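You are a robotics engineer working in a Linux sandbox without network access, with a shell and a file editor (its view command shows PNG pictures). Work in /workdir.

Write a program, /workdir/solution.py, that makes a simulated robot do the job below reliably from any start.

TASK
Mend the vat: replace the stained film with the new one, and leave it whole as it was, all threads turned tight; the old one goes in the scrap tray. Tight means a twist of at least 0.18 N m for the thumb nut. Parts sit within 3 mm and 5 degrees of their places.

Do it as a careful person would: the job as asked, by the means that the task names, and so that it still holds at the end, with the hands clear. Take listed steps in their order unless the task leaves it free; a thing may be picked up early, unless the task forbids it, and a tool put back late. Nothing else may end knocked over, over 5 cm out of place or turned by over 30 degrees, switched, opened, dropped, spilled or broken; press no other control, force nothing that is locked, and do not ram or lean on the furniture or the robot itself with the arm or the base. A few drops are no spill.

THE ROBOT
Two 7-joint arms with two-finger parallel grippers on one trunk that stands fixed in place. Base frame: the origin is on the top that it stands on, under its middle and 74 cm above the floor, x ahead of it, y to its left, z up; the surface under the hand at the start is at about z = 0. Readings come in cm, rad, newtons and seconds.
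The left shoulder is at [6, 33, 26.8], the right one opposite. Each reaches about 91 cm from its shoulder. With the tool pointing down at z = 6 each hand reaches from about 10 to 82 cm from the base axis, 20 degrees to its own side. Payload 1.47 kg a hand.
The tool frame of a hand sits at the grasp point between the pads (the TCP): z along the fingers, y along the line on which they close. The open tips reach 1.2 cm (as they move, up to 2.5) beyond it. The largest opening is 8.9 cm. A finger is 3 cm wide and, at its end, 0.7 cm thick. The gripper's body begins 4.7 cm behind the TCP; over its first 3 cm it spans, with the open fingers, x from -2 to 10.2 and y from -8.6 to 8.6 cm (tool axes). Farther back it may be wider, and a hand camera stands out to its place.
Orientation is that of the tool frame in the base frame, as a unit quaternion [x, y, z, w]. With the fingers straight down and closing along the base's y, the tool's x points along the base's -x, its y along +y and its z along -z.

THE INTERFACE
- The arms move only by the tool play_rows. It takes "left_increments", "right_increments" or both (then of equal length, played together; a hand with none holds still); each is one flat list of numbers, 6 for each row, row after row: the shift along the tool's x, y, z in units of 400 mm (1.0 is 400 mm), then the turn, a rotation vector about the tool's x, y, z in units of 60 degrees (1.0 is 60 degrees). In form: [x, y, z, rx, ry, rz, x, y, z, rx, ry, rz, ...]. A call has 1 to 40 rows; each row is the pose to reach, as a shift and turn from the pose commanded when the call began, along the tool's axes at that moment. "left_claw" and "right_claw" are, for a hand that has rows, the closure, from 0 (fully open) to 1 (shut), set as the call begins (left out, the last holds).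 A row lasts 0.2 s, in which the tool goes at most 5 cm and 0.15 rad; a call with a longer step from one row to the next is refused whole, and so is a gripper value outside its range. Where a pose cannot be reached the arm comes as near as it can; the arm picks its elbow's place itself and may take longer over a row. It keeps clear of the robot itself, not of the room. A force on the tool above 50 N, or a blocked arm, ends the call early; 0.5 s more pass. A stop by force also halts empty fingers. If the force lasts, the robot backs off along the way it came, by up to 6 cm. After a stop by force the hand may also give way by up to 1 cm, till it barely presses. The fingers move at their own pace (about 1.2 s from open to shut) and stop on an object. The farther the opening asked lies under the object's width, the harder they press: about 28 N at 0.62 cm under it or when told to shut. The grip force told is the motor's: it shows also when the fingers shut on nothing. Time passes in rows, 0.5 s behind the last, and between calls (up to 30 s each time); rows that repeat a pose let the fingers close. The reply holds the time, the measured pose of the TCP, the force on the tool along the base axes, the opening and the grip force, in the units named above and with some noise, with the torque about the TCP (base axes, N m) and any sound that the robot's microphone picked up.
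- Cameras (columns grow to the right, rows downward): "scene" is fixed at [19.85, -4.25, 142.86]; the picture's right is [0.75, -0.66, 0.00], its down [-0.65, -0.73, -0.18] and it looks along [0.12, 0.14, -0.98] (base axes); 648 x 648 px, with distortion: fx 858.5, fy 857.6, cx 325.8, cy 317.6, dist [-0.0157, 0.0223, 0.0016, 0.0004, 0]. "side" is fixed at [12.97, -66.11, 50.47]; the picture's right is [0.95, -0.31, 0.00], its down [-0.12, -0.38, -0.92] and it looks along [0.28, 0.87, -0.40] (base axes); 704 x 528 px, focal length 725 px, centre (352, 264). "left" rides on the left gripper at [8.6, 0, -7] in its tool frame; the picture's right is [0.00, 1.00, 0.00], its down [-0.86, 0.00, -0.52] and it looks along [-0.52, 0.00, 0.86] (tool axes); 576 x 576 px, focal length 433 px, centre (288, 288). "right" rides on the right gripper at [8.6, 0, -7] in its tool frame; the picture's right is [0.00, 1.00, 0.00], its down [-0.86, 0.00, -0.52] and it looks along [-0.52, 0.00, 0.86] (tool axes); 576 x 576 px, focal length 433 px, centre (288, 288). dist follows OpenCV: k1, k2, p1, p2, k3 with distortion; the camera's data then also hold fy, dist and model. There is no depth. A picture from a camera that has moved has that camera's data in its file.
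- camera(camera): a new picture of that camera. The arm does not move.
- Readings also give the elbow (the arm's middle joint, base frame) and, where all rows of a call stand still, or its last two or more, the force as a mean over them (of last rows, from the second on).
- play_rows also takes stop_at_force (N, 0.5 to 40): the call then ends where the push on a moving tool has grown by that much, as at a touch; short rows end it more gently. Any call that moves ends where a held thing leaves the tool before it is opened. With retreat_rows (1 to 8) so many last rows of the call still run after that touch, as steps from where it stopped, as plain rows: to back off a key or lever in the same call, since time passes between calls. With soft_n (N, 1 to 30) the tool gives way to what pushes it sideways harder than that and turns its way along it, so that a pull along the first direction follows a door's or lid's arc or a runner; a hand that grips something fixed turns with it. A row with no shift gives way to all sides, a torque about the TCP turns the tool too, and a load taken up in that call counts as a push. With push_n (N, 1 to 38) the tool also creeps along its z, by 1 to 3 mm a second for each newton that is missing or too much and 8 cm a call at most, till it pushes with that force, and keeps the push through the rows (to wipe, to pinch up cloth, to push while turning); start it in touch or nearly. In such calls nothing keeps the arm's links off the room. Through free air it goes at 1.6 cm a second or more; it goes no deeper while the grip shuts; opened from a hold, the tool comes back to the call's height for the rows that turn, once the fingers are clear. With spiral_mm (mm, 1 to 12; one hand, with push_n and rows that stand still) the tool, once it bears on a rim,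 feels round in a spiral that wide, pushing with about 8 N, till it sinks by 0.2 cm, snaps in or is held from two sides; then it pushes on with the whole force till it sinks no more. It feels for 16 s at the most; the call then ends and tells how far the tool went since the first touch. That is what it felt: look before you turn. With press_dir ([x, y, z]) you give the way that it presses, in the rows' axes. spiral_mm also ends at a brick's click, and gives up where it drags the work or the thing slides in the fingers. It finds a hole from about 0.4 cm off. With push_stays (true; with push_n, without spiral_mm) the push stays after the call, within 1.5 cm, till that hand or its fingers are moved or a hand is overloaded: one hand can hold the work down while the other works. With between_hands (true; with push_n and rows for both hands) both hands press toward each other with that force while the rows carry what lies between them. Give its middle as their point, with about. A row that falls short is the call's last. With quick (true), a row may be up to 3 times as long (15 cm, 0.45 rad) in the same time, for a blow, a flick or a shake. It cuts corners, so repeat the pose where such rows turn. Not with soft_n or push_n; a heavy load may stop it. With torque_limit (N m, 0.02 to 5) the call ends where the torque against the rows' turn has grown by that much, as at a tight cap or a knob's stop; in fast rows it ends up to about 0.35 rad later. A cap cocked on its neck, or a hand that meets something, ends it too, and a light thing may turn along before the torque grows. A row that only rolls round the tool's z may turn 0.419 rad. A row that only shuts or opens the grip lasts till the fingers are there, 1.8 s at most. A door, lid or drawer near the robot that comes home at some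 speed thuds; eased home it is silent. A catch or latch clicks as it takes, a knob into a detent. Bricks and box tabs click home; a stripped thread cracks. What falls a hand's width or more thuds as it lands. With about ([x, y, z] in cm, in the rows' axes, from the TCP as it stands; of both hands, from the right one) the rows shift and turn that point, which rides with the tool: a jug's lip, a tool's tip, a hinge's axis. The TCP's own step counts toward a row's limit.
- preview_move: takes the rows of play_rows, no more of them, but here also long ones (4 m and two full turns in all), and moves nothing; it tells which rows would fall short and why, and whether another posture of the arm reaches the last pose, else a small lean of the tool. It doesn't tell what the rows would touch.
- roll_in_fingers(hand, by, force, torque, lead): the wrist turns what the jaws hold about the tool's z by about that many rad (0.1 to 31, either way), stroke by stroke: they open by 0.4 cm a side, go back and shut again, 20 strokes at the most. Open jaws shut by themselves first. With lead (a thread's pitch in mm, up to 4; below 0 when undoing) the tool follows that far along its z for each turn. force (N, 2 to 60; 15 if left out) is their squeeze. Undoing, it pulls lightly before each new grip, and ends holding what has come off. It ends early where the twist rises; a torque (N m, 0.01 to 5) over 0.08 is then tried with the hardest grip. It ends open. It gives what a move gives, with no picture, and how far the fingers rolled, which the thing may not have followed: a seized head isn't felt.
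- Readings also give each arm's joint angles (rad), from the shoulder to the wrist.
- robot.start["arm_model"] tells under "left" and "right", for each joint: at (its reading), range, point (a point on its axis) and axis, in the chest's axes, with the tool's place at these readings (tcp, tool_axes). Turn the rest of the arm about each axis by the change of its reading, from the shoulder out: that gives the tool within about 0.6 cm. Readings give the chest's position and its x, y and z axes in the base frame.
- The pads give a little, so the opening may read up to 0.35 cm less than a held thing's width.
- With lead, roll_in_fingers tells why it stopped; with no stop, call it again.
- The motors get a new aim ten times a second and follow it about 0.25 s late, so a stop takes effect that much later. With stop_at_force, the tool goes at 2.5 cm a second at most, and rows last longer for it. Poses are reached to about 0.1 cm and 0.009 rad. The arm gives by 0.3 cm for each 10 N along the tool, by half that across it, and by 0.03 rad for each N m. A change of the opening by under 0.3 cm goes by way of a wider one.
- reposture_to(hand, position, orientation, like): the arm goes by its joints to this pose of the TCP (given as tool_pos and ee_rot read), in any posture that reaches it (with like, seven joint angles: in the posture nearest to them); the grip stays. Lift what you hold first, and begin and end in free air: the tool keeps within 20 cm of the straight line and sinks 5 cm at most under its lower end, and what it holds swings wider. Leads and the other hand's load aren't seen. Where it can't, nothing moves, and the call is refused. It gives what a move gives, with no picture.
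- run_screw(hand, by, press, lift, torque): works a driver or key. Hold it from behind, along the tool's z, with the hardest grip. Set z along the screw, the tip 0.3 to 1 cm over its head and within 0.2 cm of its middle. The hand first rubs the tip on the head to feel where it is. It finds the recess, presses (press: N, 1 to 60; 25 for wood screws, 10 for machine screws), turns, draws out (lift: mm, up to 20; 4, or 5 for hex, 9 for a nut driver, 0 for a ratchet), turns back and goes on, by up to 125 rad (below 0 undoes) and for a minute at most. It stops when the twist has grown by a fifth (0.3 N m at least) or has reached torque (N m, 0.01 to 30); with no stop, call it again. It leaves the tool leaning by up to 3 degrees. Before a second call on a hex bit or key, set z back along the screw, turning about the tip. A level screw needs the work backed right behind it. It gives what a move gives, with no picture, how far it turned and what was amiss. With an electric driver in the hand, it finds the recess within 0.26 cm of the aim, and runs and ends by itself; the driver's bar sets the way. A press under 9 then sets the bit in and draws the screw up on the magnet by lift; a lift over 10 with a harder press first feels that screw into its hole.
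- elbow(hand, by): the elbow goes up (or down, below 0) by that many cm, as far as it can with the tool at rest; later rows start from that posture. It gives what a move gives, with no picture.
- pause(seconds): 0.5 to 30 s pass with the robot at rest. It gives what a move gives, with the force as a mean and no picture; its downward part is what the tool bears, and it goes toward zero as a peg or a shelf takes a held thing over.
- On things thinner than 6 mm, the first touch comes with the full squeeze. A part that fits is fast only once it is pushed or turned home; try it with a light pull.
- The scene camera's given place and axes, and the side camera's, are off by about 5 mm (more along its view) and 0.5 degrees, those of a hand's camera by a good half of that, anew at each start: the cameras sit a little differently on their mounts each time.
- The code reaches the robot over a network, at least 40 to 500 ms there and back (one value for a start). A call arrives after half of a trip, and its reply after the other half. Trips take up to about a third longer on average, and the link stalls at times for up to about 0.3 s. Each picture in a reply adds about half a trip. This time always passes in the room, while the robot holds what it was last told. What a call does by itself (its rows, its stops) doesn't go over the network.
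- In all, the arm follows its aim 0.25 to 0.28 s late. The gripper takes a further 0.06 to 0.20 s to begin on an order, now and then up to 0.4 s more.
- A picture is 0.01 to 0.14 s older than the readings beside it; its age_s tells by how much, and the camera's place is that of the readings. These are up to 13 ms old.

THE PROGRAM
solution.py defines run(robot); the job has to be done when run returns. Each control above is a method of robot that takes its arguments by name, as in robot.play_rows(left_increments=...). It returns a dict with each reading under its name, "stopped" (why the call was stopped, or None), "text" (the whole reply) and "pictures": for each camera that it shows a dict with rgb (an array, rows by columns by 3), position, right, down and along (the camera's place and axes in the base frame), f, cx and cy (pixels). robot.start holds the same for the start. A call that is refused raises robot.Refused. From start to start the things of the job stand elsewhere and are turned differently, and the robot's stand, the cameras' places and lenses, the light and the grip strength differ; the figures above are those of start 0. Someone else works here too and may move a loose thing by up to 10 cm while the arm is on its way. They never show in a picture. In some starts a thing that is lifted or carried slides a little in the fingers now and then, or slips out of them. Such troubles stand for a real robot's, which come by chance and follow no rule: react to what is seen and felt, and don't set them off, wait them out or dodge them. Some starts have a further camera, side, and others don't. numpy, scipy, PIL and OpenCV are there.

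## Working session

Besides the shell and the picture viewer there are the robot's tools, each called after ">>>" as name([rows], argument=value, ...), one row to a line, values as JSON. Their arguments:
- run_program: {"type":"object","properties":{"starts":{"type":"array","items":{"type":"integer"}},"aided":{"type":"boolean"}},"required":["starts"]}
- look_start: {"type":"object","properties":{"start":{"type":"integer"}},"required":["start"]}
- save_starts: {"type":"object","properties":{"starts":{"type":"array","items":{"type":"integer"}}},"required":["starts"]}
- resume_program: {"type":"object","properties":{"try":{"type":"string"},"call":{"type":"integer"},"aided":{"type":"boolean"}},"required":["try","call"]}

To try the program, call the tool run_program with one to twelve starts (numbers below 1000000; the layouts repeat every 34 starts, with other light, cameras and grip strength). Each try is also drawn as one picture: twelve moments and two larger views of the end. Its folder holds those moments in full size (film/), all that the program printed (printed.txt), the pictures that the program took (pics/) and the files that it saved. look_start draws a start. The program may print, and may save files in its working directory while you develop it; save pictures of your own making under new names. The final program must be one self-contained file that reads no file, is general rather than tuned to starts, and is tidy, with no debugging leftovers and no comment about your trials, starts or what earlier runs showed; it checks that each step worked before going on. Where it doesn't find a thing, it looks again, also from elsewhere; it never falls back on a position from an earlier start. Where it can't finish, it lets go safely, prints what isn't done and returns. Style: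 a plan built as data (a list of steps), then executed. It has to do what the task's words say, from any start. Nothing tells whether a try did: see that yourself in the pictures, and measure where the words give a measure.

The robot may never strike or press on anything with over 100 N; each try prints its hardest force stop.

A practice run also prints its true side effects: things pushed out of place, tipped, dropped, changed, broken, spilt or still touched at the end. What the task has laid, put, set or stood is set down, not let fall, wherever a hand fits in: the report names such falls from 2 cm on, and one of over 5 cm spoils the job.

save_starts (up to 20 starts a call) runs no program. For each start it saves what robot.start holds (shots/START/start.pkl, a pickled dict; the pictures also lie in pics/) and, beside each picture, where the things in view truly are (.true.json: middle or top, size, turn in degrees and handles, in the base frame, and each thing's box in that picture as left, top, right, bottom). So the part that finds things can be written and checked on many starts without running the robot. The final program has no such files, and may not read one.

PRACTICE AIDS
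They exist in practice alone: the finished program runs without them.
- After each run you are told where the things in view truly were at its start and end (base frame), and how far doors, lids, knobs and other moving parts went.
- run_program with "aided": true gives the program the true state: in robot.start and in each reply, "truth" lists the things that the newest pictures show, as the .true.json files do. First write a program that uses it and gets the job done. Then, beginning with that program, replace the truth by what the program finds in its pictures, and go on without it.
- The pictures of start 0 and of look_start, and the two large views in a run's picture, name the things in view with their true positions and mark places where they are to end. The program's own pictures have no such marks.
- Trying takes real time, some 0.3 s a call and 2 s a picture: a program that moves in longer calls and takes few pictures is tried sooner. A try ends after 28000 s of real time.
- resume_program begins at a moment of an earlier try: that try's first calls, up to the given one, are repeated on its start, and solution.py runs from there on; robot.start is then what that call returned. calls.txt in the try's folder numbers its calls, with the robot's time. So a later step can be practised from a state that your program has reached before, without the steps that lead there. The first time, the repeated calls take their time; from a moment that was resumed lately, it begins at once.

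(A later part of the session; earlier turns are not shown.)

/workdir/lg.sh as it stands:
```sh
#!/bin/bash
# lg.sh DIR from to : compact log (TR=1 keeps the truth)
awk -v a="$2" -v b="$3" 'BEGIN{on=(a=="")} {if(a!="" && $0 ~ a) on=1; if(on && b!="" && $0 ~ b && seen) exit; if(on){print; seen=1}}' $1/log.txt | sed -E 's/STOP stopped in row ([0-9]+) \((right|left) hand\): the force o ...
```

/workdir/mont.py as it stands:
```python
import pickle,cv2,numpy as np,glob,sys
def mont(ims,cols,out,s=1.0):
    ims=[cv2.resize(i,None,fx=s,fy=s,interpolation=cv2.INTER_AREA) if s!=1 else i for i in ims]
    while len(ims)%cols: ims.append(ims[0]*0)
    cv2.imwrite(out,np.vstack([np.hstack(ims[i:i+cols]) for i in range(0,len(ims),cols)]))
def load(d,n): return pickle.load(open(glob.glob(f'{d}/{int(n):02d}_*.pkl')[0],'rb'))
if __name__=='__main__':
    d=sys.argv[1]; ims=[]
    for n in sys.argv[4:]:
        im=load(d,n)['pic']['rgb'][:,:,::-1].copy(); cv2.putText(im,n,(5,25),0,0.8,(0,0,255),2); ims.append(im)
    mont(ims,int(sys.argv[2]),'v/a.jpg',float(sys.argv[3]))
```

View /workdir/v/a.jpg

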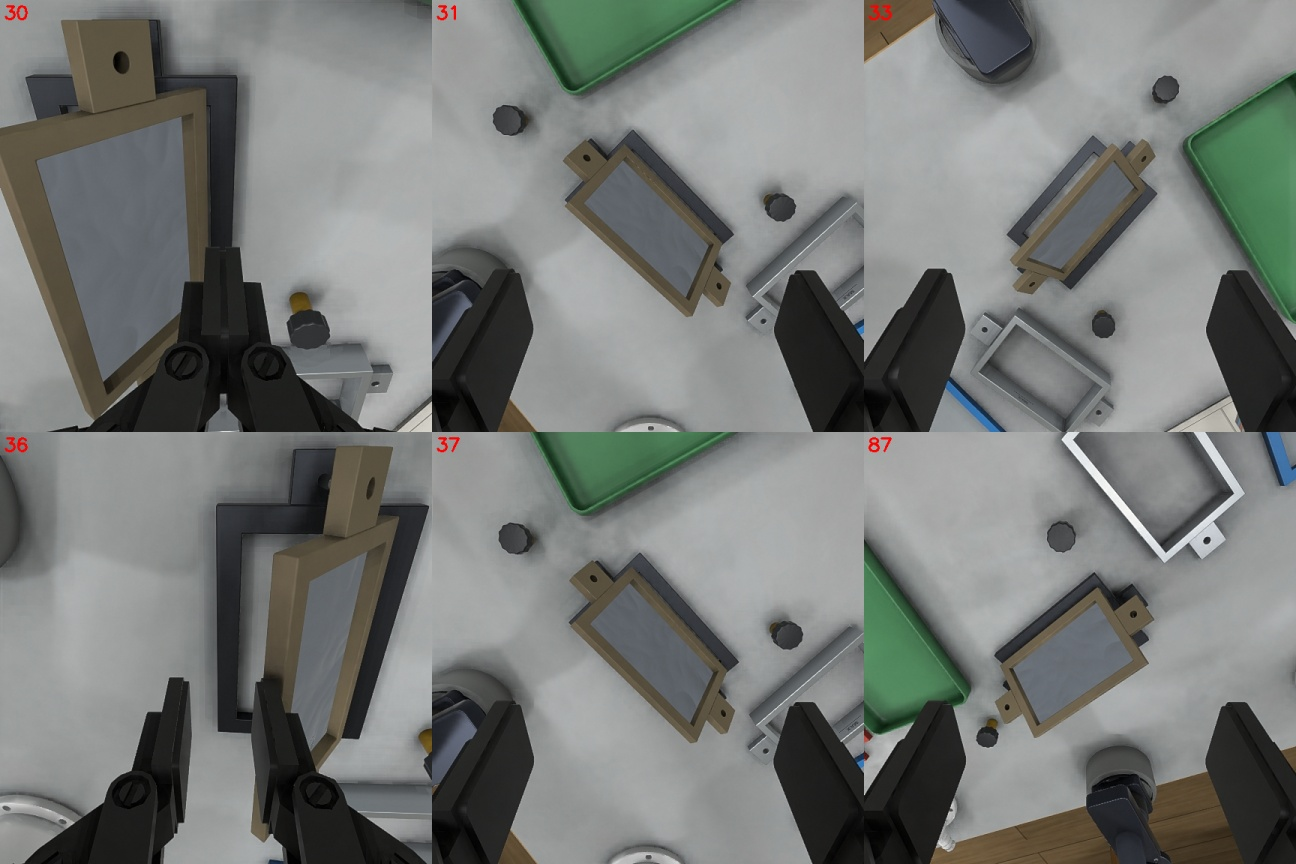

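```bash
cd /workdir; W=200 ./lg.sh runs/033_start137 "STEP put the vat back" "STEP look at the scrap tray again"; echo; grep -n -B14 -A22 "TROUBLE" runs/033_start139/log.txt | cut -c1-170
```

```text
STEP put the vat back in its place
804.5 r play6 claw=0.75 p [23.01,-6.73,14.53] psi 56.46 tilt 0.3 F [0.4,0.1,0.0] T [0.02,-0.01,0.04] op 2.24/0 J [1.3,-0.3,-0.2,0.1]
[pic 57 right]
sight foot <18.54 -5.91 0.00 y56.4 t0.0> m0.92 n1054 c0.99
806.5 r play2  p [22.82,-6.72,11.77] psi 56.46 tilt 0.3 F [-0.2,-0.2,0.0] T [0.01,-0.04,0.01] op 2.24/0 J [1.3,-0.3,-0.2,0.1]
811.3 r play20 force=4.0 p [23.2,-6.67,5.73] psi 55.95 tilt 0.2 F [0.0,0.2,0.7] T [0.0,0.03,-0.01] op 2.24/0 J [1.3,-0.3,-0.1,0.1]
812.4 r play2  p [23.04,-6.7,5.66] psi 56.62 tilt 0.2 F [-1.0,-0.2,0.1] T [-0.04,0.01,-0.03] op 2.24/0 J [1.3,-0.3,-0.1,0.1]
813.9 r play1 claw=1.0 p [22.98,-6.78,5.65] psi 56.46 tilt 0.2 F [-0.4,-0.8,-0.2] T [-0.02,0.0,-0.02] op 0.81/27 J [1.3,-0.3,-0.1,0.1]
816.4 r play4  p [23.29,-6.66,6.8] psi 56.56 tilt 0.3 F [7.2,-4.9,4.7] T [-0.24,-0.15,0.14] op 0.92/4 J [1.3,-0.3,-0.1,0.1]
818.5 r play12 force=15.0 p [24.6,-8.35,6.76] psi 56.46 tilt 0.1 F [2.7,-3.9,2.2] T [-0.29,0.05,0.11] op 0.82/27 J [1.2,-0.3,-0.1,0.0] TOUCH r7
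819.8 r paus0 seconds=0.6 p [24.6,-8.35,6.76] psi 56.46 tilt 0.1 F [1.3,-3.7,5.9] T [-0.26,0.05,0.08] op 0.82/27 J [1.2,-0.3,-0.1,0.0]
821.0 r play9 force=1.5 p [24.59,-8.34,6.76] psi 56.46 tilt 0.1 F [1.0,-3.8,2.0] T [-0.24,0.15,0.09] op 0.82/28 J [1.2,-0.3,-0.1,0.0] TOUCH r3
822.8 r play1 claw=0.75 p [24.6,-8.34,6.76] psi 56.46 tilt 0.1 F [0.2,-0.5,0.8] T [0.01,0.0,0.02] op 2.14/0 J [1.2,-0.3,-0.1,0.0]
824.3 r play4  p [24.28,-8.24,15.73] psi 56.21 tilt 0.1 F [0.1,0.8,0.2] T [0.02,0.0,0.0] op 2.14/0 J [1.2,-0.3,-0.2,0.1]
[pic 58 right]
sight foot <20.14 -7.53 0.00 y56.3 t0.0> m0.92 n1161 c0.99
TROUBLE the vat did not get to its place
826.1 r play1 claw=0.61 p [24.29,-8.23,15.72] psi 56.21 tilt 0.2 F [0.2,0.1,0.1] T [0.02,0.01,0.0] op 3.48/0 J [1.2,-0.3,-0.2,0.1]
827.0 r play1 force=15.0 p [24.29,-8.23,15.72] psi 56.21 tilt 0.2 F [-0.4,-0.2,0.1] T [0.01,0.01,0.02] op 3.48/0 J [1.2,-0.3,-0.2,0.1]
829.2 r play6 claw=0.0 p [22.12,-4.26,25.69] psi 61.05 tilt 14.2 F [0.2,-0.3,-0.9] T [0.02,0.03,0.01] op 8.91/0 J [1.3,-0.2,-0.2,0.1]
[pic 59 right]
sight foot <20.15 -7.56 -0.00 y56.3 t0.0> m0.96 n1211 c0.84
832.9 r play9 claw=0.0 p [33.81,13.49,25.77] psi 59.28 tilt 25.8 F [0.0,0.7,0.7] T [0.0,0.02,0.02] op 8.91/0 J [1.3,-0.2,-0.0,0.0]
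[pic 60 right]
sight tray <34.48 14.42 -0.00 y0.0 t0.0> m0.98 n232 c1.00
835.0 r play3 claw=0.0 p [33.55,14.38,25.81] psi 59.28 tilt 25.8 F [-1.0,-0.1,0.7] T [-0.04,0.0,-0.01] op 8.91/0 J [1.3,-0.2,-0.0,0.0]
[pic 61 right]
sight stained film <34.31 15.46 0.40 y-0.6 t0.0> m0.98 n388 c0.99
838.4 r play10 claw=0.75 p [24.63,-8.27,14.58] psi 56.72 tilt 0.4 F [-0.5,-0.7,0.3] T [0.0,0.01,0.02] op 2.18/0 J [1.2,-0.3,-0.2,0.1]
[pic 62 right]
sight foot <20.15 -7.53 -0.00 y56.3 t0.0> m0.93 n1125 c0.99
840.4 r play2  p [24.74,-8.54,11.75] psi 56.21 tilt 0.3 F [-0.5,-0.1,-0.2] T [-0.02,0.0,0.03] op 2.18/0 J [1.2,-0.3,-0.2,0.1]
845.2 r play20 force=4.0 p [24.64,-8.45,5.59] psi 56.21 tilt 0.1 F [-0.4,-0.3,-0.3] T [-0.01,0.02,0.0] op 2.18/0 J [1.2,-0.3,-0.1,0.0]
846.3 r play2  p [24.69,-8.38,5.71] psi 56.21 tilt 0.2 F [-0.3,1.1,-1.2] T [-0.03,-0.05,0.02] op 2.18/0 J [1.2,-0.3,-0.1,0.0]
847.8 r play1 claw=1.0 p [24.65,-8.36,5.7] psi 56.31 tilt 0.2 F [0.1,-0.1,0.6] T [-0.04,0.0,0.02] op 0.79/28 J [1.2,-0.3,-0.1,0.0]
849.6 r play4  p [24.58,-8.33,6.34] psi 56.31 tilt 0.5 F [-1.2,0.6,-9.8] T [-0.06,-0.46,-0.02] op 0.79/28 J [1.2,-0.3,-0.1,0.1]
851.9 r play8 force=15.0 p [27.02,-10.86,7.02] psi 55.95 tilt 0.5 F [0.2,-0.4,-9.3] T [-0.08,-0.47,0.03] op 0.79/27 J [1.2,-0.4,-0.2,-0.1]
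853.1 r play2  p [27.12,-10.92,6.5] psi 56.05 tilt 0.3 F [-1.1,-0.5,-10.6] T [-0.07,-0.47,-0.02] op 0.79/28 J [1.2,-0.4,-0.2,-0.0]
854.3 r paus0 seconds=0.6 p [27.11,-10.92,6.5] psi 56.21 tilt 0.3 F [-0.7,-0.1,-10.6] T [-0.09,-0.47,0.0] op 0.79/28 J [1.2,-0.4,-0.2,-0.0]
856.5 r play7 force=12.1 p [27.19,-10.94,5.7] psi 55.95 tilt 0.3 F [1.0,-3.6,-2.2] T [-0.51,0.14,0.17] op 0.79/27 J [1.2,-0.4,-0.1,-0.1]
858.6 r play1 claw=0.75 p [27.15,-10.97,5.78] psi 55.69 tilt 0.5 F [0.3,0.5,0.0] T [0.0,-0.01,0.01] op 2.15/0 J [1.2,-0.4,-0.1,-0.1]
860.1 r play4  p [27.11,-10.9,14.61] psi 55.69 tilt 0.2 F [-0.5,0.3,0.4] T [0.0,0.0,-0.01] op 2.15/0 J [1.1,-0.3,-0.2,-0.0]
[pic 63 right]
sight foot <22.66 -10.13 -0.00 y55.7 t0.0> m0.92 n1125 c0.99

331-     594.9 r play4  p [16.78, -0.13, 17.18] psi 37.45 tilt 0.5 F [-0.3, 0.8, -0.5] T [0.03, -0.01, 0.01] op 4.07/0 J [1.4, -0.2, -0.1, 0.6]  
332-  [pic 48 right] 
333-sight foot <18.33 -9.01 0.00 y100.9 t0.0> m0.93 n1154 c0.95
334-home <16.63 -0.17 3.57 y100.9 t0.0> m0.89 n121 c0.88 (0.00 0.00 -0.04 | 0.00 -0.00 -0.00)
335-STEP screw on the second nut
336-sweep second nut 23.91 right [-2.9, 2.9]
337-     598.1 r play10 claw=0.55 p [10.93, 8.98, 13.82] psi 90.00 tilt 0.0 F [1.0, -0.1, 1.1] T [0.0, -0.01, 0.02] op 4.07/0 J [1.6, -0.1, -0.0, -0.1]  
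338-  [pic 49 right] 
339-sight second nut <10.99 8.97 0.00 y90.0 t0.0> m0.85 n125 c0.87
340-  search <11.00 8.99 0.00 y-0.0 t0.0> m0.88 n124 c0.88
341-     600.5 r play2  p [10.98, 8.9, 10.67] psi 90.00 tilt 0.0 F [-0.2, -0.1, 0.5] T [-0.01, 0.01, 0.0] op 4.07/0 J [1.6, -0.1, 0.0, -0.1]  
342-     604.9 r play19 force=4.0 p [11.05, 9.05, 4.95] psi 90.00 tilt 0.2 F [0.8, -0.5, -0.3] T [-0.03, -0.01, 0.04] op 4.07/0 J [1.6, -0.2, 0.1, -0.2]  
343-     605.9 r play2  p [11.01, 8.96, 4.72] psi 90.00 tilt 0.0 F [0.7, 0.6, -0.1] T [-0.02, -0.01, -0.01] op 4.07/0 J [1.6, -0.2, 0.1, -0.2]  
344-     607.3 r play1 claw=0.82 p [11.0, 8.96, 4.63] psi 90.00 tilt 0.0 F [0.4, -0.1, 0.1] T [0.01, 0.0, -0.02] op 1.63/0 J [1.6, -0.2, 0.1, -0.2]  
345:TROUBLE the fingers did not close on the second nut
346-     608.5 r play1 claw=0.67 p [11.0, 8.96, 4.63] psi 90.00 tilt 0.0 F [0.3, 0.2, 0.3] T [-0.03, -0.01, 0.0] op 2.94/0 J [1.6, -0.2, 0.1, -0.2]  
347-     612.0 r play15 force=15.0 p [11.04, 8.92, 12.06] psi 90.00 tilt 0.0 F [-0.3, 0.0, -0.3] T [0.0, -0.01, -0.02] op 2.97/0 J [1.6, -0.2, 0.0, -0.1]  
348-     614.4 r play8 claw=0.0 p [11.57, 7.74, 25.71] psi 117.42 tilt 26.3 F [-0.5, -0.1, 0.5] T [-0.05, -0.01, 0.0] op 8.89/0 J [1.7, -0.4, 0.2, -0.8]  
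349-  [pic 50 right] 
350-sight second nut <10.99 8.97 0.00 y90.0 t0.0> m0.00 n107 c0.03
351-  search <4.26 10.89 0.00 y0.0 t0.0> m0.93 n102 c0.99
352-sweep second nut 23.91 right [-2.9, 2.9]
353-     619.0 r play14 claw=0.55 p [4.38, 10.94, 13.8] psi 44.92 tilt 0.3 F [0.5, -0.3, 0.1] T [0.02, -0.01, 0.03] op 3.95/0 J [1.6, 0.1, -0.0, 0.8]  
354-  [pic 51 right] 
355-sight second nut <4.32 10.94 0.00 y90.0 t0.0> m0.91 n121 c0.88
356-  search <4.29 10.97 0.00 y0.0 t0.0> m0.92 n120 c0.88
357-     620.6 r play2  p [4.3, 10.91, 10.71] psi 45.03 tilt 0.3 F [-0.2, 0.0, 0.8] T [0.0, -0.03, 0.02] op 3.95/0 J [1.6, 0.1, -0.0, 0.8]  
358-     625.4 r play20 force=4.0 p [4.26, 10.98, 4.87] psi 45.03 tilt 0.2 F [0.8, -0.1, -0.4] T [0.03, -0.01, 0.0] op 3.95/0 J [1.6, -0.0, 0.0, 0.8]  
359-     626.4 r play2  p [4.32, 10.93, 4.83] psi 45.03 tilt 0.3 F [-0.1, 0.2, 0.0] T [-0.04, -0.03, -0.01] op 3.95/0 J [1.6, -0.0, 0.0, 0.8]  
360-     628.2 r play1 claw=0.82 p [4.31, 10.94, 4.82] psi 45.03 tilt 0.3 F [0.2, 0.0, 0.0] T [-0.02, 0.01, 0.04] op 2.63/27 J [1.6, -0.0, -0.0, 0.8]  
361-     629.4 r play3 force=9.0 p [4.31, 10.93, 6.09] psi 45.03 tilt 0.3 F [-0.4, -0.2, 0.1] T [-0.05, 0.02, -0.01] op 2.63/27 J [1.6, -0.0, -0.0, 0.8]  
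362-  [pic 52 right] 
363-held second nut <4.30 10.89 1.34 y90.0 t0.3> m0.90 n140 c0.85 (-0.03 -0.00 0.03 | 0.00 0.04 -0.00)
364-     634.2 r play16  p [20.1, -17.85, 11.07] psi 40.60 tilt 0.1 F [-0.1, -0.2, 0.3] T [0.02, -0.03, -0.02] op 2.63/27 J [1.1, -0.3, -0.3, 0.3]  
365-  [pic 53 right] 
366-held second nut <20.11 -17.83 6.31 y85.6 t0.1> m0.89 n140 c0.84 (0.04 -0.01 0.01 | 0.01 -0.02 0.00)
367-sight foot <18.33 -8.99 0.00 y100.8 t0.0> m0.93 n612 c0.99
```

```bash
cd /workdir && cat src/e_motion.py src/d_room.py
```

```text
# ---------------------------------------------------------------- moving

SIDES = ("right", "left")
ROW_SHIFT, ROW_TURN, ROW_ROLL, ROWS_PER_CALL = 4.0, 0.13, 0.41, 23
ROW_UNITS = np.array([40, 40, 40, np.pi / 3, np.pi / 3, np.pi / 3])
WIDEST, WRIST_RANGE, FARTHEST = 8.9, 2.5, 68.0
PLAIN_POSTURE = (-0.3, 0.0, 2.1, 0.0, 1.35, 0.0)
CAMERA_PLACE, CAMERA_SLANT = np.array([8.6, 0, -7.0]), 0.545

# Upright parts of the robot as rounded boxes: x, y, half length, half width, rounding, top.
TRUNK = [(0, 0, 0, 0, 5.1, 8.0), (-2, 0, 9.1, 1.9, 1.0, 11.2), (-5, 0, 5, 0, 1.8, 99)]
OWN_SHOULDER_RADIUS, OTHER_SHOULDER_RADIUS = 6.5, 11.0


class Trouble(Exception):
    """A move or a step has not worked out."""


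def side_of(tool):
    """The bearing from the tool's axis toward the hand camera."""
    return bearing(tool[:3, 1]) + np.pi / 2


def pitch_of(tool):
    """How far the tool leans from pointing down, counted the way that raises the hand camera."""
    return float(np.arctan2(tool[2, 0], -tool[2, 2]))


def straight(A, B, stride=ROW_SHIFT):
    """Poses one row apart that lead from A to B."""
    step = step_between(A, B)
    count = int(np.ceil(max(np.linalg.norm(step[:3]) / stride, np.linalg.norm(step[3:]) / ROW_TURN, 1e-6)))
    return [nudged(A, step * i / count) for i in range(1, count + 1)]


def nearest_reach(tool):
    """The least distance from its shoulder at which a hand can point down at this height."""
    return float(np.interp(tool[2, 3], [2, 4, 8, 12], [21.3, 20.6, 19.1, 17.0]))


def rows_for(origin, poses):
    """The poses as increments from the origin; the turns run on beyond half a circle."""
    rows, last = [], np.zeros(3)
    for T in poses:
        step = inverse(origin) @ T
        turn = turn_of(step)
        other_way = turn * (1 - 2 * np.pi / max(np.linalg.norm(turn), 1e-9))
        last = min(turn, other_way, key=lambda option: np.linalg.norm(option - last))
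        rows += (np.concatenate([step[:3, 3], last]) / ROW_UNITS).tolist()
    return rows


def viewpoint(target, side, distance, pitch):
    """The tool pose at which the hand camera looks at the target from this bearing and distance."""
    tool = pointing_down((0, 0, 0), side, pitch)
    along = np.array([-np.sin(CAMERA_SLANT), 0, np.cos(CAMERA_SLANT)])
    return shifted(tool, np.asarray(target, float) - apply(tool, CAMERA_PLACE + distance * along))


class Hand:
    """One arm with its gripper and camera. `readings` is shared by the hands and holds the newest reply."""

    def __init__(self, robot, readings, name):
        self.robot, self.readings, self.name = robot, readings, name
        models = robot.start["arm_model"]
        shoulders = {side: np.add(models[side]["point"][0], readings["chest position"])[:2] for side in SIDES}
        self.base = np.array([*shoulders[name], 0])
        self.uprights = np.array(TRUNK + [(x, y, 0, 0, OWN_SHOULDER_RADIUS if side == name else OTHER_SHOULDER_RADIUS, 99)
                                          for side, (x, y) in shoulders.items()])
        self.swing = np.sign(models[name]["axis"][0][2])
        self.sense = -np.sign(np.dot(models[name]["axis"][6], models[name]["tool_axes"][2]))
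        self.mount = None
        self.load = None
        self.grip = None
        self.failures = []

    def reading(self, key):
        return self.readings[f"{self.name}_{key}"]

    @property
    def pose(self):
        return pose(self.reading("tool_pos"), Rotation.from_quat(self.reading("ee_rot")).as_rotvec())

    @property
    def opening(self):
        return self.reading("opening")

    @property
    def twist(self):
        """The torque with which the hand turns clockwise, as seen from above."""
        return self.reading("torque")[2]

    @property
    def last_joint(self):
        """The last joint's angle, counted the way that bearings grow."""
        return self.sense * self.reading("joint angles")[6]

    @property
    def tangled(self):
        """Whether the upper arm or the forearm has rolled over."""
        return np.abs(self.reading("joint angles"))[[2, 4]].max() > 2.0

    def empty(self):
        """Whether the fingers have shut farther than their load would let them."""
        return self.opening < held_width(self.load) - 0.45

    def distance(self, tool):
        return float(np.linalg.norm((tool[:3, 3] - self.base)[:2]))

    def wrist(self, tool, near=0.0):
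        """How far the camera is turned from pointing away from the shoulder, which the last joint follows."""
        return near + wrap(side_of(tool) - bearing(tool[:3, 3] - self.base) - near)

    def hull(self, opening=None):
        """Points on the outside of the hand and of what it holds, in the tool frame."""
        points = hand_hull(self.opening if opening is None else opening)
        return points if self.load is None else np.vstack([points, apply(self.grip, SHAPES[self.load].hull)])

    def gap(self, points):
        """The least distance from each set of points to the robot's upright parts."""
        x, y, hx, hy, rounding, top = self.uprights.T
        px, py, pz = np.moveaxis(points[..., None], -2, 0)
        beside = np.hypot(np.maximum(np.abs(px - x) - hx, 0), np.maximum(np.abs(py - y) - hy, 0))
        return np.maximum(beside - rounding, pz - top).min(axis=(-1, -2))

    def in_reach(self, poses):
        """The share of the way through these poses that the arm can go, by the robot's own preview."""
        poses = poses[::-(1 + len(poses) // 30)][::-1]
        try:
            reply = self.robot.preview_move(**{f"{self.name}_increments": rows_for(self.pose, poses)})
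        except self.robot.Refused:
            return 0.0
        short = re.search(r"short: row (\d+)", reply["text"])
        note("preview", reply["text"][:300]) if short else None
        return (int(short.group(1)) - 1) / len(poses) if short else 1.0

    def call(self, control, **arguments):
        """Runs a control of the robot and returns why it stopped, or None."""
        try:
            self.readings.update(getattr(self.robot, control)(**arguments))
        except self.robot.Refused as refusal:
            raise Trouble(f"{control} was refused: {refusal}") from refusal
        return self.readings["stopped"]

    def rows(self, increments, opening=None, **options):
        if opening is not None:
            options[f"{self.name}_claw"] = float(np.clip(1 - opening / WIDEST, 0, 1))
        return self.call("play_rows", **{f"{self.name}_increments": increments}, **options)

    def play(self, poses, opening=None, **options):
        """Plays the poses as rows and returns why they were stopped, or None."""
        origin = self.pose
        for first in range(0, len(poses), ROWS_PER_CALL):
            part = poses[first:first + ROWS_PER_CALL]
            stopped = self.rows(rows_for(origin, part), opening, **options)
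            if stopped:
                return stopped
            origin = part[-1]
        return None

    def follow(self, poses, opening=None):
        """Goes through the poses in free air and makes sure that the hand arrives."""
        stopped = self.play(poses + poses[-1:], opening)
        miss = step_between(self.pose, poses[-1])
        if stopped or np.linalg.norm(miss[:3]) > 1.0 or np.linalg.norm(miss[3:]) > 0.06:
            raise Trouble(f"the {self.name} hand did not arrive: {stopped or 'it fell short'}")

    def move(self, goal, stride=ROW_SHIFT, opening=None):
        self.follow(straight(self.pose, goal, stride), opening)

    def untangle(self):
        """Lifts the hand and brings the arm back to its plain posture, with the elbow up."""
        self.play(straight(self.pose, at_height(self.pose, max(self.pose[2, 3], 28))))
        away = np.clip(bearing(self.pose[:3, 3] - self.base), -1, 1)
        goal = pointing_down(self.base + 38 * heading(away) + 30 * UP, away)
        self.call("reposture_to", hand=self.name, position=goal[:3, 3].tolist(),
                  orientation=Rotation.from_matrix(goal[:3, :3]).as_quat().tolist(),
                  like=[float(self.swing * away), *PLAIN_POSTURE])

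    def settle(self, goal, tolerance=0.04, lever=8.0):
        """Repeats small moves until points within `lever` of the tool are this near to their places."""
        for _ in range(6):
            self.move(goal, stride=1.5)
            miss = step_between(self.pose, goal)
            if max(np.linalg.norm(miss[:2]), abs(miss[2]) / 2, lever * abs(miss[5])) < tolerance:
                return

    def feel(self, goal, force, stride=0.15):
        """Goes slowly toward the goal and tells whether the hand met something on the way."""
        return self.play(straight(self.pose, goal, stride), stop_at_force=force) is not None

    def jiggle(self, centre, radius):
        """Presses lightly along the tool while the hand circles round a pose and sways about the upright."""
        phases = np.linspace(0, np.pi, ROWS_PER_CALL)[1:]
        steps = [radius * np.sqrt(abs(np.sin(a))) * np.array([*heading(6 * a), 0, 0, 0.05 * np.sin(4 * a)]) for a in phases]
        self.play([nudged(at_height(centre, self.pose[2, 3]), step) for step in steps], push_n=2)

    def weight(self):
        """The downward force that the hand bears at rest."""
        self.call("pause", seconds=0.6)
        return -self.reading("ft_force")[2]

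    def set_opening(self, opening):
        self.rows([0.0] * 6, opening)

    def roll(self, angle, opening, pitch=0.0, **options):
        """Sets the fingers, then turns about the tool's axis, clockwise if positive, following a thread."""
        count = int(abs(angle) / ROW_ROLL) + 1
        last = np.array([0, 0, pitch * angle / (2 * np.pi), 0, 0, angle]) / ROW_UNITS
        shares = [0, 0, *np.linspace(0, 1, count + 1)]
        return self.rows([float(value) for share in shares for value in share * last], opening, **options)

    def look(self):
        picture = self.robot.camera(camera=self.name)["pictures"][self.name]
        veils = [(self.pose @ self.grip, MEMBRANE[None])] if self.load == "new film" else []
        return View(picture, self.mount, self.pose, self.opening, veils)
# ---------------------------------------------------------------- what is where

FLOOR_LOW, FLOOR_HIGH, FLOOR_CELL = (-10, -76), (70, 76), 0.5
FLOOR = grid(FLOOR_LOW, FLOOR_HIGH, FLOOR_CELL)


def on_floor(layer, points):
    """The values that a map of the table has under these points."""
    cells = np.round((points[..., :2] - FLOOR_LOW) / FLOOR_CELL).astype(int)
    cells = np.clip(cells, 0, np.array(layer.shape) - 1)
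    return layer[cells[..., 0], cells[..., 1]]


def footprint(T, block, margin):
    """The cells of the table within the margin of a box at this pose."""
    outline = (apply(T, corners(block[None]))[:, :2] - FLOOR_LOW) / FLOOR_CELL
    outline = cv2.convexHull(np.round(outline[:, ::-1] * 16).astype(np.int32))
    cells = np.zeros(FLOOR.shape[:2], np.uint8)
    cv2.fillConvexPoly(cells, outline, 1, shift=4)
    cv2.polylines(cells, [outline], True, 1, max(1, int(2 * margin / FLOOR_CELL)), shift=4)
    return cells > 0


class Room:
    """The poses of the things at rest, the parts in the pile on the foot, and a map of the bare table."""

    def __init__(self):
        self.pile = ["foot", "stained film", "seal", "wall", *NUTS]
        self.poses = {}
        self.bare = np.zeros(FLOOR.shape[:2], bool)
        self.clutter = np.zeros(FLOOR.shape[:2])

    def unit(self, name):
        """The name under which a part is looked for: the pile goes by its foot."""
        return "foot" if name in self.pile else name

    def shape(self, unit):
        return pile_shape(self.pile) if unit == "foot" else SHAPES[unit]

    def seat(self, name):
        return self.poses["foot"] @ pose(SEATS[name])

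    def pose(self, name):
        return self.seat(name) if name in self.pile else self.poses[name]

    def resting(self, without=()):
        names = [name for name in SHAPES if self.unit(name) in self.poses]
        return [name for name in names if name not in without]

    def members(self, unit):
        return list(self.pile) if unit == "foot" else [unit]

    def solids(self, without=()):
        return [(self.pose(name), SHAPES[name].boxes) for name in self.resting(without)]

    def note(self, unit, T):
        """Records a pose; of those in which the thing looks the same, the nearest to its last one is kept."""
        if unit in self.poses and (on_head(T) or not fallen(T)):
            T = max(like_poses(unit, T), key=lambda like: like[:3, 0] @ self.poses[unit][:3, 0])
        self.poses[unit] = T

    def twin_at(self, name, T):
        """Whether a nut at this pose would have its knob where the other nut has."""
        knobs = [apply(self.pose(other), KNOB_MIDDLE * UP) for other in self.resting([name]) if other in NUTS]
        return name in NUTS and any(np.linalg.norm((apply(T, KNOB_MIDDLE * UP) - knob)[:2]) < 2 for knob in knobs)

    def floors(self):
        """What a dropped nut may come to rest on, other than the table, as poses and boxes."""
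        floors = [(self.pose(name), MEMBRANE) for name in self.resting() if "film" in name]
        floors += [(self.seat(name), box((-0.6, -0.6, 0), (0.6, 0.6, THREAD_TOP - NUT_SEAT))) for name in NUTS]
        return floors + [(self.poses["tray"], SHAPES["tray"].boxes[0])]

    def floor_under(self, T):
        """The height of the floor under this pose."""
        return max([0] + [floor[2, 3] + 2 * block[5] for floor, block in self.floors()
                          if np.all(np.abs(inverse(floor) @ T)[:2, 3] < block[3:5])])

    def take(self, name):
        if name in self.pile:
            self.pile.remove(name)
        self.poses.pop(name, None)

    def add_to_pile(self, name):
        self.poses.pop(name, None)
        self.pile.append(name)

    def read_floor(self, views):
        """Maps the bare table. Whatever else is not a known thing is clutter that may rise away from its rim."""
        known = [(self.pose(name), SHAPES[name].bounds(1.3)[None]) for name in self.resting()]
        points = FLOOR.reshape(-1, 3)
        seen, busy = np.zeros_like(self.bare), np.zeros_like(self.bare)
        for view in views:
            plain = view.sample(cv2.erode(view.colours["table"], np.ones((5, 5))), view.project(FLOOR)) > 0.3
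            fingers = [(tool, boxes + (0, 0, 0, 0.7, 0.7, 0.7)) for tool, boxes in view.fingers]
            seen |= view.visible(points, fingers).reshape(seen.shape)
            busy |= view.visible(points, known + fingers).reshape(seen.shape) & ~plain
        labels, _ = ndimage.label(seen & ~ndimage.binary_dilation(busy, iterations=2))
        table = np.isin(labels, [on_floor(labels, T[:3, 3]) for T in self.poses.values()]) & (labels > 0)
        self.bare = ndimage.binary_dilation(table, iterations=2)
        depth = ndimage.distance_transform_edt(~self.bare & (FLOOR[..., 0] > 14)) * FLOOR_CELL
        self.clutter = np.where(depth > 1, np.minimum(1.5 + 1.5 * depth, 20), 0)

    def heights(self, margin, without=()):
        """For each cell of the table, the height of the tallest thing within the margin."""
        heights = ndimage.maximum_filter(self.clutter, 1 + 2 * int(margin / FLOOR_CELL))
        for name in self.resting(without):
            T, shape = self.pose(name), SHAPES[name]
            posts = [box((x - radius, -radius, low), (x + radius, radius, high)) for x, radius, low, high in shape.posts]
            for block in [*shape.boxes, *posts]:
                top = apply(T, corners(block[None]))[:, 2].max()
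                heights = np.maximum(heights, top * footprint(T, block, margin))
        return heights

    def spare_room(self, booked, without=()):
        """For each cell of the table, the distance to the nearest place that is not bare or is booked."""
        free = self.bare.copy()
        for name, T in [*booked.items(), *((name, self.pose(name)) for name in self.resting(without))]:
            free &= ~footprint(T, SHAPES[name].bounds(0), 0)
        return ndimage.distance_transform_edt(free) * FLOOR_CELL
```

```bash
cd /workdir && cat t27.py; cat t20.py | head -30; cat ed.py; cat dev.py | head -30
```

```text
from t20 import *
class H: pass
def job_at(o,tool):
    j=Job.__new__(Job); j.room=Room(); j.room.poses=dict(o['poses']); j.room.pile=list(o['pile']); j.dropped=set()
    h=H(); h.pose=tool; h.grip=o['grip']; h.load=o['load']; return j,h
if __name__=='__main__':
  for d in sorted(glob.glob('runs/030_start*')+glob.glob('runs/029_start*')):
    L=open(d+'/log.txt').read().split('\n'); pic=None; T0=None; out=[]
    for i,l in enumerate(L):
        m=re.match(r'\s*\[pic (\d+)',l)
        if m: pic=m.group(1)
        if l.startswith('sight tray'):
            o,tool,v=hv(d,pic); j,h=job_at(o,tool)
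            if T0 is not None: j.room.poses['tray']=T0
            T=j.room.poses['tray']; s=j.sight(h,v,'tray'); T1=j.room.poses['tray']
            if T0 is None: T0=T1
            out.append('%s%s:%s%.2f'%(pic,'L' if o['load'] else '','' if s else 'NO',np.linalg.norm((T1-T)[:2,3])))
    print(d[5:],' '.join(out))
from dev import *
import time
def hv(d,n):
    o=load(d,n); tool=toolpose(o['p'],o['q'])
    v=View(o['pic'],o['mount'],tool,o['op'],[(tool@o['grip'],MEMBRANE[None])] if o['load']=='new film' else []); return o,tool,v
def f6(s): return '(%.2f %.2f %.2f | %.1f %.1f %.1f)'%(*s[:3],*np.degrees(s[3:]))
if __name__=='__main__':
    d=sys.argv[1]; ims=[]; g0=None
    for n in sys.argv[2:]:
        o,tool,v=hv(d,n); shape=SHAPES[o['load']]
        if g0 is None: g0=o['grip']
        pads=pose((0,0,tip_reach(o['op'])-0.3)); fits=[]
        for x,z,p in itertools.product(np.linspace(-1.5,1.5,7),(0,0.5,1),np.linspace(-0.24,0.24,9)):
            fits.append(fit_shape([v],shape,tool@pads@pose((x,0,z),(0,p,0))@inverse(pads)@g0,(),np.array([0.5,0.03,0.5,0.03,0.1,0.005]),axes=tool[:3,:3]))
        fits.sort(key=lambda f:-f.matched)
        print(n,[('%.2f'%f.matched,f6(step_between(g0,inverse(tool)@f.pose))) for f in fits[:3]], sum(f.matched>fits[0].matched-0.05 for f in fits))
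        ims.append(overlay(v,[(shape,fits[0].pose,())]))
    mont(ims,3,'v/a.jpg',0.8)
import os,re
os.chdir('/workdir')
def sub(f,a,b,n=1):
    f=f if '.' in f else [os.path.join('src',x) for x in os.listdir('src') if x.startswith(f+'_')][0]
    s=open(f).read(); assert s.count(a)>=1,(f,a); open(f,'w').write(s.replace(a,b) if n==0 else s.replace(a,b,n))
def meth(f,name,new):
    """replace a function or method (up to the next def/class/comment at the same or lower indent)"""
    f=[os.path.join('src',x) for x in os.listdir('src') if x.startswith(f+'_')][0]
    s=open(f).read(); m=re.search(r'^( *)def %s\('%name,s,re.M); assert m,name
    e=re.compile(r'\n+(?= {0,%d}[^ \n])'%len(m.group(1))).search(s,m.end()); end=e.start() if e else len(s.rstrip('\n'))
    new=new.strip('\n')
    open(f,'w').write(s[:m.start()]+new+s[end:] if new else s[:m.start()]+s[e.end():])
import glob,pickle,sys,os
for f in sorted(glob.glob('/workdir/src/[a-z]_*.py')): exec(compile(open(f).read(),f,'exec'))
from mont import mont,load
np.set_printoptions(precision=3,suppress=True,linewidth=200)
def toolpose(p,q): return pose(p,Rotation.from_quat(q).as_rotvec())
def vw(d,n,mount=None):
    o=load(d,n); v=View(o['pic'],mount,toolpose(o['p'],o['q']),o['op']); v.truth=o['truth']; return v
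TN={'foot':'vat foot','seal':'seal frame','wall':'vat wall','new film':'new film','stained film':'stained film','tray':'scrap tray'}
def tpose(truth,name,k=0):
    t=[t for t in truth if t['name']==TN.get(name,'thumb nut') and 'centre' in t][k]
    return flat(t['centre'][0],t['centre'][1],t['foot_top_z'][0],np.radians(t['yaw']))
def desc(T): return '%.3f %.3f %.3f yaw %.2f tilt %.2f'%(*T[:3,3],np.degrees(yaw_of(T)),np.degrees(min(tilt_of(T),np.pi-tilt_of(T))))
def overlay(v,items,scale=1,crop=None):
    im=cv2.resize(v.rgb[:,:,::-1].copy(),None,fx=scale,fy=scale,interpolation=cv2.INTER_CUBIC)
    for shape,T,solids in items:
        p,n,o,s=v.match_edges(shape,T,solids,2)
        for q,oo,ss in zip(v.project(p),o,s):
            cv2.circle(im,tuple(np.round(((q+0.5)*scale-0.5)*16).astype(int)),12,(0,255,0) if ss>0 and abs(oo)<1.2 else (255,0,255),-1,cv2.LINE_AA,4)
    return im
```

```bash
cd /workdir && cat src/a_head.py src/f_planning.py
```

```text
"""Mend the resin vat: swap the stained film for the new one and screw the vat together again.

Lengths are in cm, angles in rad, forces in N and torques in N m, all in the base frame
unless a name says otherwise. Poses are 4 x 4 matrices.
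"""
import itertools
import re
from collections import namedtuple

import cv2
import numpy as np
from scipy import ndimage
from scipy.spatial.transform import Rotation


# ---------------------------------------------------------------- poses

UP = np.array([0.0, 0.0, 1.0])


def pose(position=(0, 0, 0), turn=(0, 0, 0)):
    """The pose with this position and this rotation vector."""
    T = np.eye(4)
    T[:3, :3] = Rotation.from_rotvec(turn).as_matrix()
    T[:3, 3] = position
    return T


def flat(x, y, z, yaw):
    return pose((x, y, z), (0, 0, yaw))


def inverse(T):
    return np.linalg.inv(T)


def apply(T, points):
    return np.asarray(points, float) @ T[:3, :3].T + T[:3, 3]


def shifted(T, shift):
    return pose(shift) @ T


def raised(T, dz):
    return shifted(T, (0, 0, dz))


def backed(T, distance):
    """The pose drawn back along its own z."""
    return T @ pose(-distance * UP)


def at_height(T, z):
    return raised(T, z - T[2, 3])


def turn_of(T):
    return Rotation.from_matrix(T[:3, :3]).as_rotvec()


def yaw_of(T):
    return float(np.arctan2(T[1, 0], T[0, 0]))


def tilt_of(T):
    return float(np.arccos(np.clip(T[2, 2], -1, 1)))


def fallen(T):
    return tilt_of(T) > 0.8


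def on_head(T):
    return tilt_of(T) > 2.4


def levelled(T):
    return flat(*T[:3, 3], yaw_of(T))


def wrap(angle, period=2 * np.pi):
    return (angle + period / 2) % period - period / 2


def heading(angle):
    return np.array([np.cos(angle), np.sin(angle), 0.0])


def bearing(vector):
    return float(np.arctan2(vector[1], vector[0]))


def pointing_down(position, side, pitch=0.0):
    """A tool pose with the fingers down and the hand camera toward the bearing `side`."""
    return flat(*position, side) @ pose(turn=(np.pi, 0, 0)) @ pose(turn=(0, pitch, 0))


# ---------------------------------------------------------------- choosing grips, places and ways

NUT_OPENING, WRIST_LENGTH, LEANS = 4.0, 28.0, (-0.62, 0.88)
SIDE_MARGIN, CARRY_HEIGHT, EMPTY_HEIGHT = 1.5, 4.0, 9.0
STOPOVERS = [(x, y, share) for x in (22, 30, 38) for y in range(-40, 41, 10) for share in (0, 0.5, 1)]


def open_width(name):
    return held_width(name) + 1.4


def headroom(load):
    """How far a hand with this load keeps above things; a frame may sag in the fingers."""
    return 1.2 if load in (None, *NUTS) else 2.8


def grasps(name):
    """Tool poses in the thing's frame: on a nut's knob, or on a long bar with an ear in the camera's view."""
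    width = held_width(name)
    if name in NUTS:
        tips = [(0, 0, KNOB_FOOT - 0.1)]
    else:
        z = max(SHAPES[name].top - 2.2, 0.27 if "film" in name else 0.2)
        offsets = (1.8, 3.2, 4.4) if name == "new film" else (1.8, 0.0)
        tips = [(x, side * (WINDOW[1] + width / 2), z) for x in offsets for side in (1, -1)]
    return [T @ pointing_down(np.add(tip, tip_reach(width) * UP), 0)
            for T in like_poses(name, np.eye(4)) for tip in tips]


def righting_grasps(T):
    """Tool poses in the frame of a fallen nut: across its knob, leaning along the nut by various angles."""
    rest = nut_rest(tilt_of(T))
    knob, reach = apply(rest, KNOB_MIDDLE * UP), tip_reach(2 * KNOB_RADIUS)
    depths = {pitch: min(0.9, (knob[2] - 0.25 - 1.25 * abs(np.sin(pitch))) / np.cos(pitch))
              for pitch in (-0.52, -0.26, 0.0, 0.26, 0.52, 0.79)}
    return [inverse(rest) @ backed(pointing_down(knob, side, pitch), reach - depth)
            for side in (0, np.pi) for pitch, depth in depths.items() if depth > -0.1]


def rights_at_once(grasp):
    """Whether the hand can stand a nut upright with this grasp."""
    return LEANS[0] < pitch_of(grasp) < LEANS[1] and grasp[2, 2] < 0


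def overlap(heights, points):
    """How far each set of points reaches down into what stands on the table."""
    return (on_floor(heights, points) - points[..., 2]).max(axis=-1)


def likeness(A, B):
    """How alike two tool poses are, from 0 to 1, whatever their distance along the tool."""
    across = np.linalg.norm((inverse(A) @ B)[:2, 3])
    return np.exp(-(across / 3) ** 2) * (0.25 + 0.75 * np.exp(-(wrap(side_of(A) - side_of(B)) / 0.6) ** 2))


def strain(hand, tool, hull, heights):
    """How awkward a pose is for the hand; infinite where it will not do."""
    distance, wrist = hand.distance(tool), abs(hand.wrist(tool))
    if not nearest_reach(tool) <= distance <= FARTHEST or wrist > WRIST_RANGE:
        return np.inf
    folded = tool[2, 3] < 10 and hand.distance(backed(tool, WRIST_LENGTH + 9)) < 17.5
    along_forearm = tool[:3, 2] @ heading(bearing(tool[:3, 3] - hand.base)) > 0.1 + 0.025 * tool[2, 3]
    if folded or along_forearm or not LEANS[0] < pitch_of(tool) < LEANS[1]:
        return np.inf
    points = apply(tool, hull)
    gap = hand.gap(points)
    if gap < 0.5:
        return np.inf
    near, far = sorted([distance, hand.distance(backed(tool, WRIST_LENGTH))])
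    approach = np.arange(0, 9, 1.5) if tool[2, 2] > -0.98 else np.zeros(1)
    swept = points - approach[:, None, None] * tool[:3, 2]
    excess = np.array([24 - near, far - 55, wrist - 1.8, 2.5 - gap, overlap(heights, swept).max()])
    return np.maximum(excess, 0) @ (2, 1, 8, 8, 60) + 100 * sum(likeness(tool, T) for T in hand.failures)


def free_sweep(hand, position, heights):
    """The widest range of wrist angles through which the hand can turn at this position."""
    angles = np.arange(-2.9, 2.91, 0.05)
    hull = hand_hull(NUT_OPENING)
    points = np.array([apply(pointing_down(position, bearing(position - hand.base) + a), hull) for a in angles])
    labels, count = ndimage.label((hand.gap(points) > 0.8) & (overlap(heights, points) < 0))
    runs = [angles[labels == label] for label in range(1, count + 1)]
    widest = max(runs, key=len, default=np.zeros(1))
    return widest[0], widest[-1]


def free_spots(room, name, near, booked):
    """Places on the bare table for the thing, those close to `near` and snug among the others first."""
    shape, margin = SHAPES[name], 2.8 if name in NUTS else 2.0
    spare = room.spare_room(booked, without=[name])
    middles = grid((10, -60), (50, 60), 1.0).reshape(-1, 3)
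    middles = middles[on_floor(spare, middles) > shape.half[1] + margin]
    outline = np.vstack([rectangle(*(shape.half * k), 0, 0)[::3, :3] for k in (0.5, 1)])
    ranked = []
    for yaw in [0.0] if name in NUTS else np.radians(np.arange(0, 180, 10)):
        clear = on_floor(spare, middles[:, None] + apply(flat(0, 0, 0, yaw), outline))
        cost = np.linalg.norm(middles - near, axis=1) + 3 * clear.mean(axis=1) - 6 * np.minimum(clear.min(axis=1), 3.5)
        ranked += [(cost[i], *middles[i], yaw) for i in np.flatnonzero(clear.min(axis=1) >= margin)]
    given = np.zeros((0, 3))
    for _, x, y, z, yaw in sorted(ranked):
        if not np.any((np.hypot(*(given[:, :2] - (x, y)).T) < 3) & (np.abs(wrap(given[:, 2] - yaw, np.pi)) < 0.4)):
            given = np.vstack([given, (x, y, yaw)])
            yield flat(x, y, z, yaw)


def placings(name, spot):
    """A few ways to set the thing down on a spot."""
    return like_poses(name, spot)[::4 if name in NUTS else 1]


def trace(hand, goal, stopover):
    """Poses from the hand's own to the goal, by way of a stopover (x, y, share of the turn) if one is given."""
    start = hand.pose
    turn = (hand.wrist(goal) - hand.wrist(start, hand.last_joint)
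            + wrap(bearing(goal[:3, 3] - hand.base) - bearing(start[:3, 3] - hand.base)))
    first, last = [inverse(pointing_down(T[:3, 3], side_of(T))) @ T for T in (start, goal)]
    lean = step_between(first, last)
    marks = [np.array([*start[:3, 3], 0]), np.array([*goal[:3, 3], 1])]
    if stopover:
        marks.insert(1, np.array([*stopover[:2], (start[2, 3] + goal[2, 3]) / 2, stopover[2]]))
    samples = marks[:1]
    for a, b in zip(marks, marks[1:]):
        swing = (b[3] - a[3]) * np.hypot(turn, np.linalg.norm(lean))
        count = int(max(np.linalg.norm((b - a)[:3]) / ROW_SHIFT * 1.15, swing / ROW_TURN * 1.02)) + 1
        samples += list(np.linspace(a, b, count + 1)[1:])
    return [pointing_down(at[:3], side_of(start) + at[3] * turn) @ nudged(first, at[3] * lean) for at in samples]


def clear_way(hand, poses, hull, heights):
    """The poses raised above everything in the way, a load no higher than need be, and the cost of that way."""
    z = np.array([T[2, 3] for T in poses])
    need = z + overlap(heights, np.array([apply(T, hull) for T in poses]))
    if hand.load:
        need[[0, -1]] = np.maximum(need, z)[[0, -1]]
    apart = np.abs(np.subtract.outer(*[np.arange(len(z))] * 2))
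    safe = (need - 1.5 * np.maximum(apart - 1, 0)).max(axis=1)
    safe = safe if hand.load else np.maximum(safe, z)
    poses = [at_height(T, height) for T, height in zip(poses, safe)]
    gaps = hand.gap(np.array([apply(T, hull) for T in poses]))
    distances = np.array([hand.distance(T) for T in poses])
    wrists = np.unwrap([hand.wrist(T, hand.last_joint) for T in poses])
    faults = np.maximum(0, [min(2.5, gaps[0], gaps[-1]) - 0.2 - gaps.min(),
                            min(21, distances[0], distances[-1]) - 0.5 - distances.min(),
                            5 * (np.abs(wrists).max() - max(WRIST_RANGE, abs(wrists[0])) - 0.1),
                            0.2 * (safe.max() - max(z.max(), 14) - 3)])
    if gaps.min() < min(0.3, gaps[0] - 0.1, gaps[-1] - 0.1):
        faults[0] = np.inf
    return poses, faults.sum()


def travel(hand, room, goal, opening=None):
    """Takes the hand and its load to the goal, clear of the things and of the robot itself."""
    if hand.tangled and not hand.load:
        hand.untangle()
    opening = None if hand.load else opening
    hull = hand.hull(max(hand.opening, opening or 0))
    heights = np.maximum(room.heights(SIDE_MARGIN) + headroom(hand.load), CARRY_HEIGHT if hand.load else EMPTY_HEIGHT)

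    def ways():
        direct = clear_way(hand, trace(hand, goal, None), hull, heights)
        if direct[1] == 0:
            yield direct[0]
        detours = [clear_way(hand, trace(hand, goal, stopover), hull, heights) for stopover in STOPOVERS]
        ranked = sorted(detours + [direct] if direct[1] > 0 else detours, key=lambda way: len(way[0]) + 20 * way[1])
        yield from [way for way, fault in ranked[:9:3] if fault < np.inf]

    for way in ways():
        marks = [hand.pose, *way[int(way[0][2, 3] < hand.pose[2, 3] + 0.3):], goal]
        poses = [T for a, b in zip(marks, marks[1:]) for T in straight(a, b)]
        if hand.in_reach(poses) == 1:
            return hand.follow(poses, opening)
    hand.failures.append(goal)
    raise Trouble(f"there is no clear way for the {hand.name} hand")


def crowding(hands, T):
    """By how much the nuts of a vat at this pose are too near to the robot for a hand to turn them."""
    nuts = apply(T, [SEATS[name] for name in NUTS])[:, :2]
    limits = [(hand.base[:2], 20.0) for hand in hands] + [(np.zeros(2), 14.5)]
    return max(limit - np.linalg.norm(nuts - centre, axis=1).min() for centre, limit in limits)


def roomy_places(hands, room):
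    """Poses that the vat can be moved to and worked on at, the best first."""
    start, spare = room.poses["foot"], room.spare_room({}, without=room.pile)
    outline = SHAPES["foot"].hull
    ranked = []
    for x, y, turn in itertools.product(range(-8, 15), range(-14, 15), np.radians(range(-45, 46, 15))):
        step = np.array([x, y, 0, 0, 0, turn])
        goal = nudged(start, step)
        crowded = crowding(hands, goal)
        clear = on_floor(spare, apply(goal, outline)).min() if crowded < -0.5 else 0
        if clear >= 1.5:
            on_way = on_floor(spare, np.vstack([apply(nudged(start, k * step), outline) for k in (0.25, 0.5, 0.75)]))
            cost = np.hypot(x, y) + 10 * abs(turn) + 3 * max(crowded + 3, 0) + 3 * max(3.5 - clear, 0)
            ranked.append((cost + 200 * np.mean(on_way < 0.6), goal))
    return [goal for _, goal in sorted(ranked, key=lambda place: place[0])]
```

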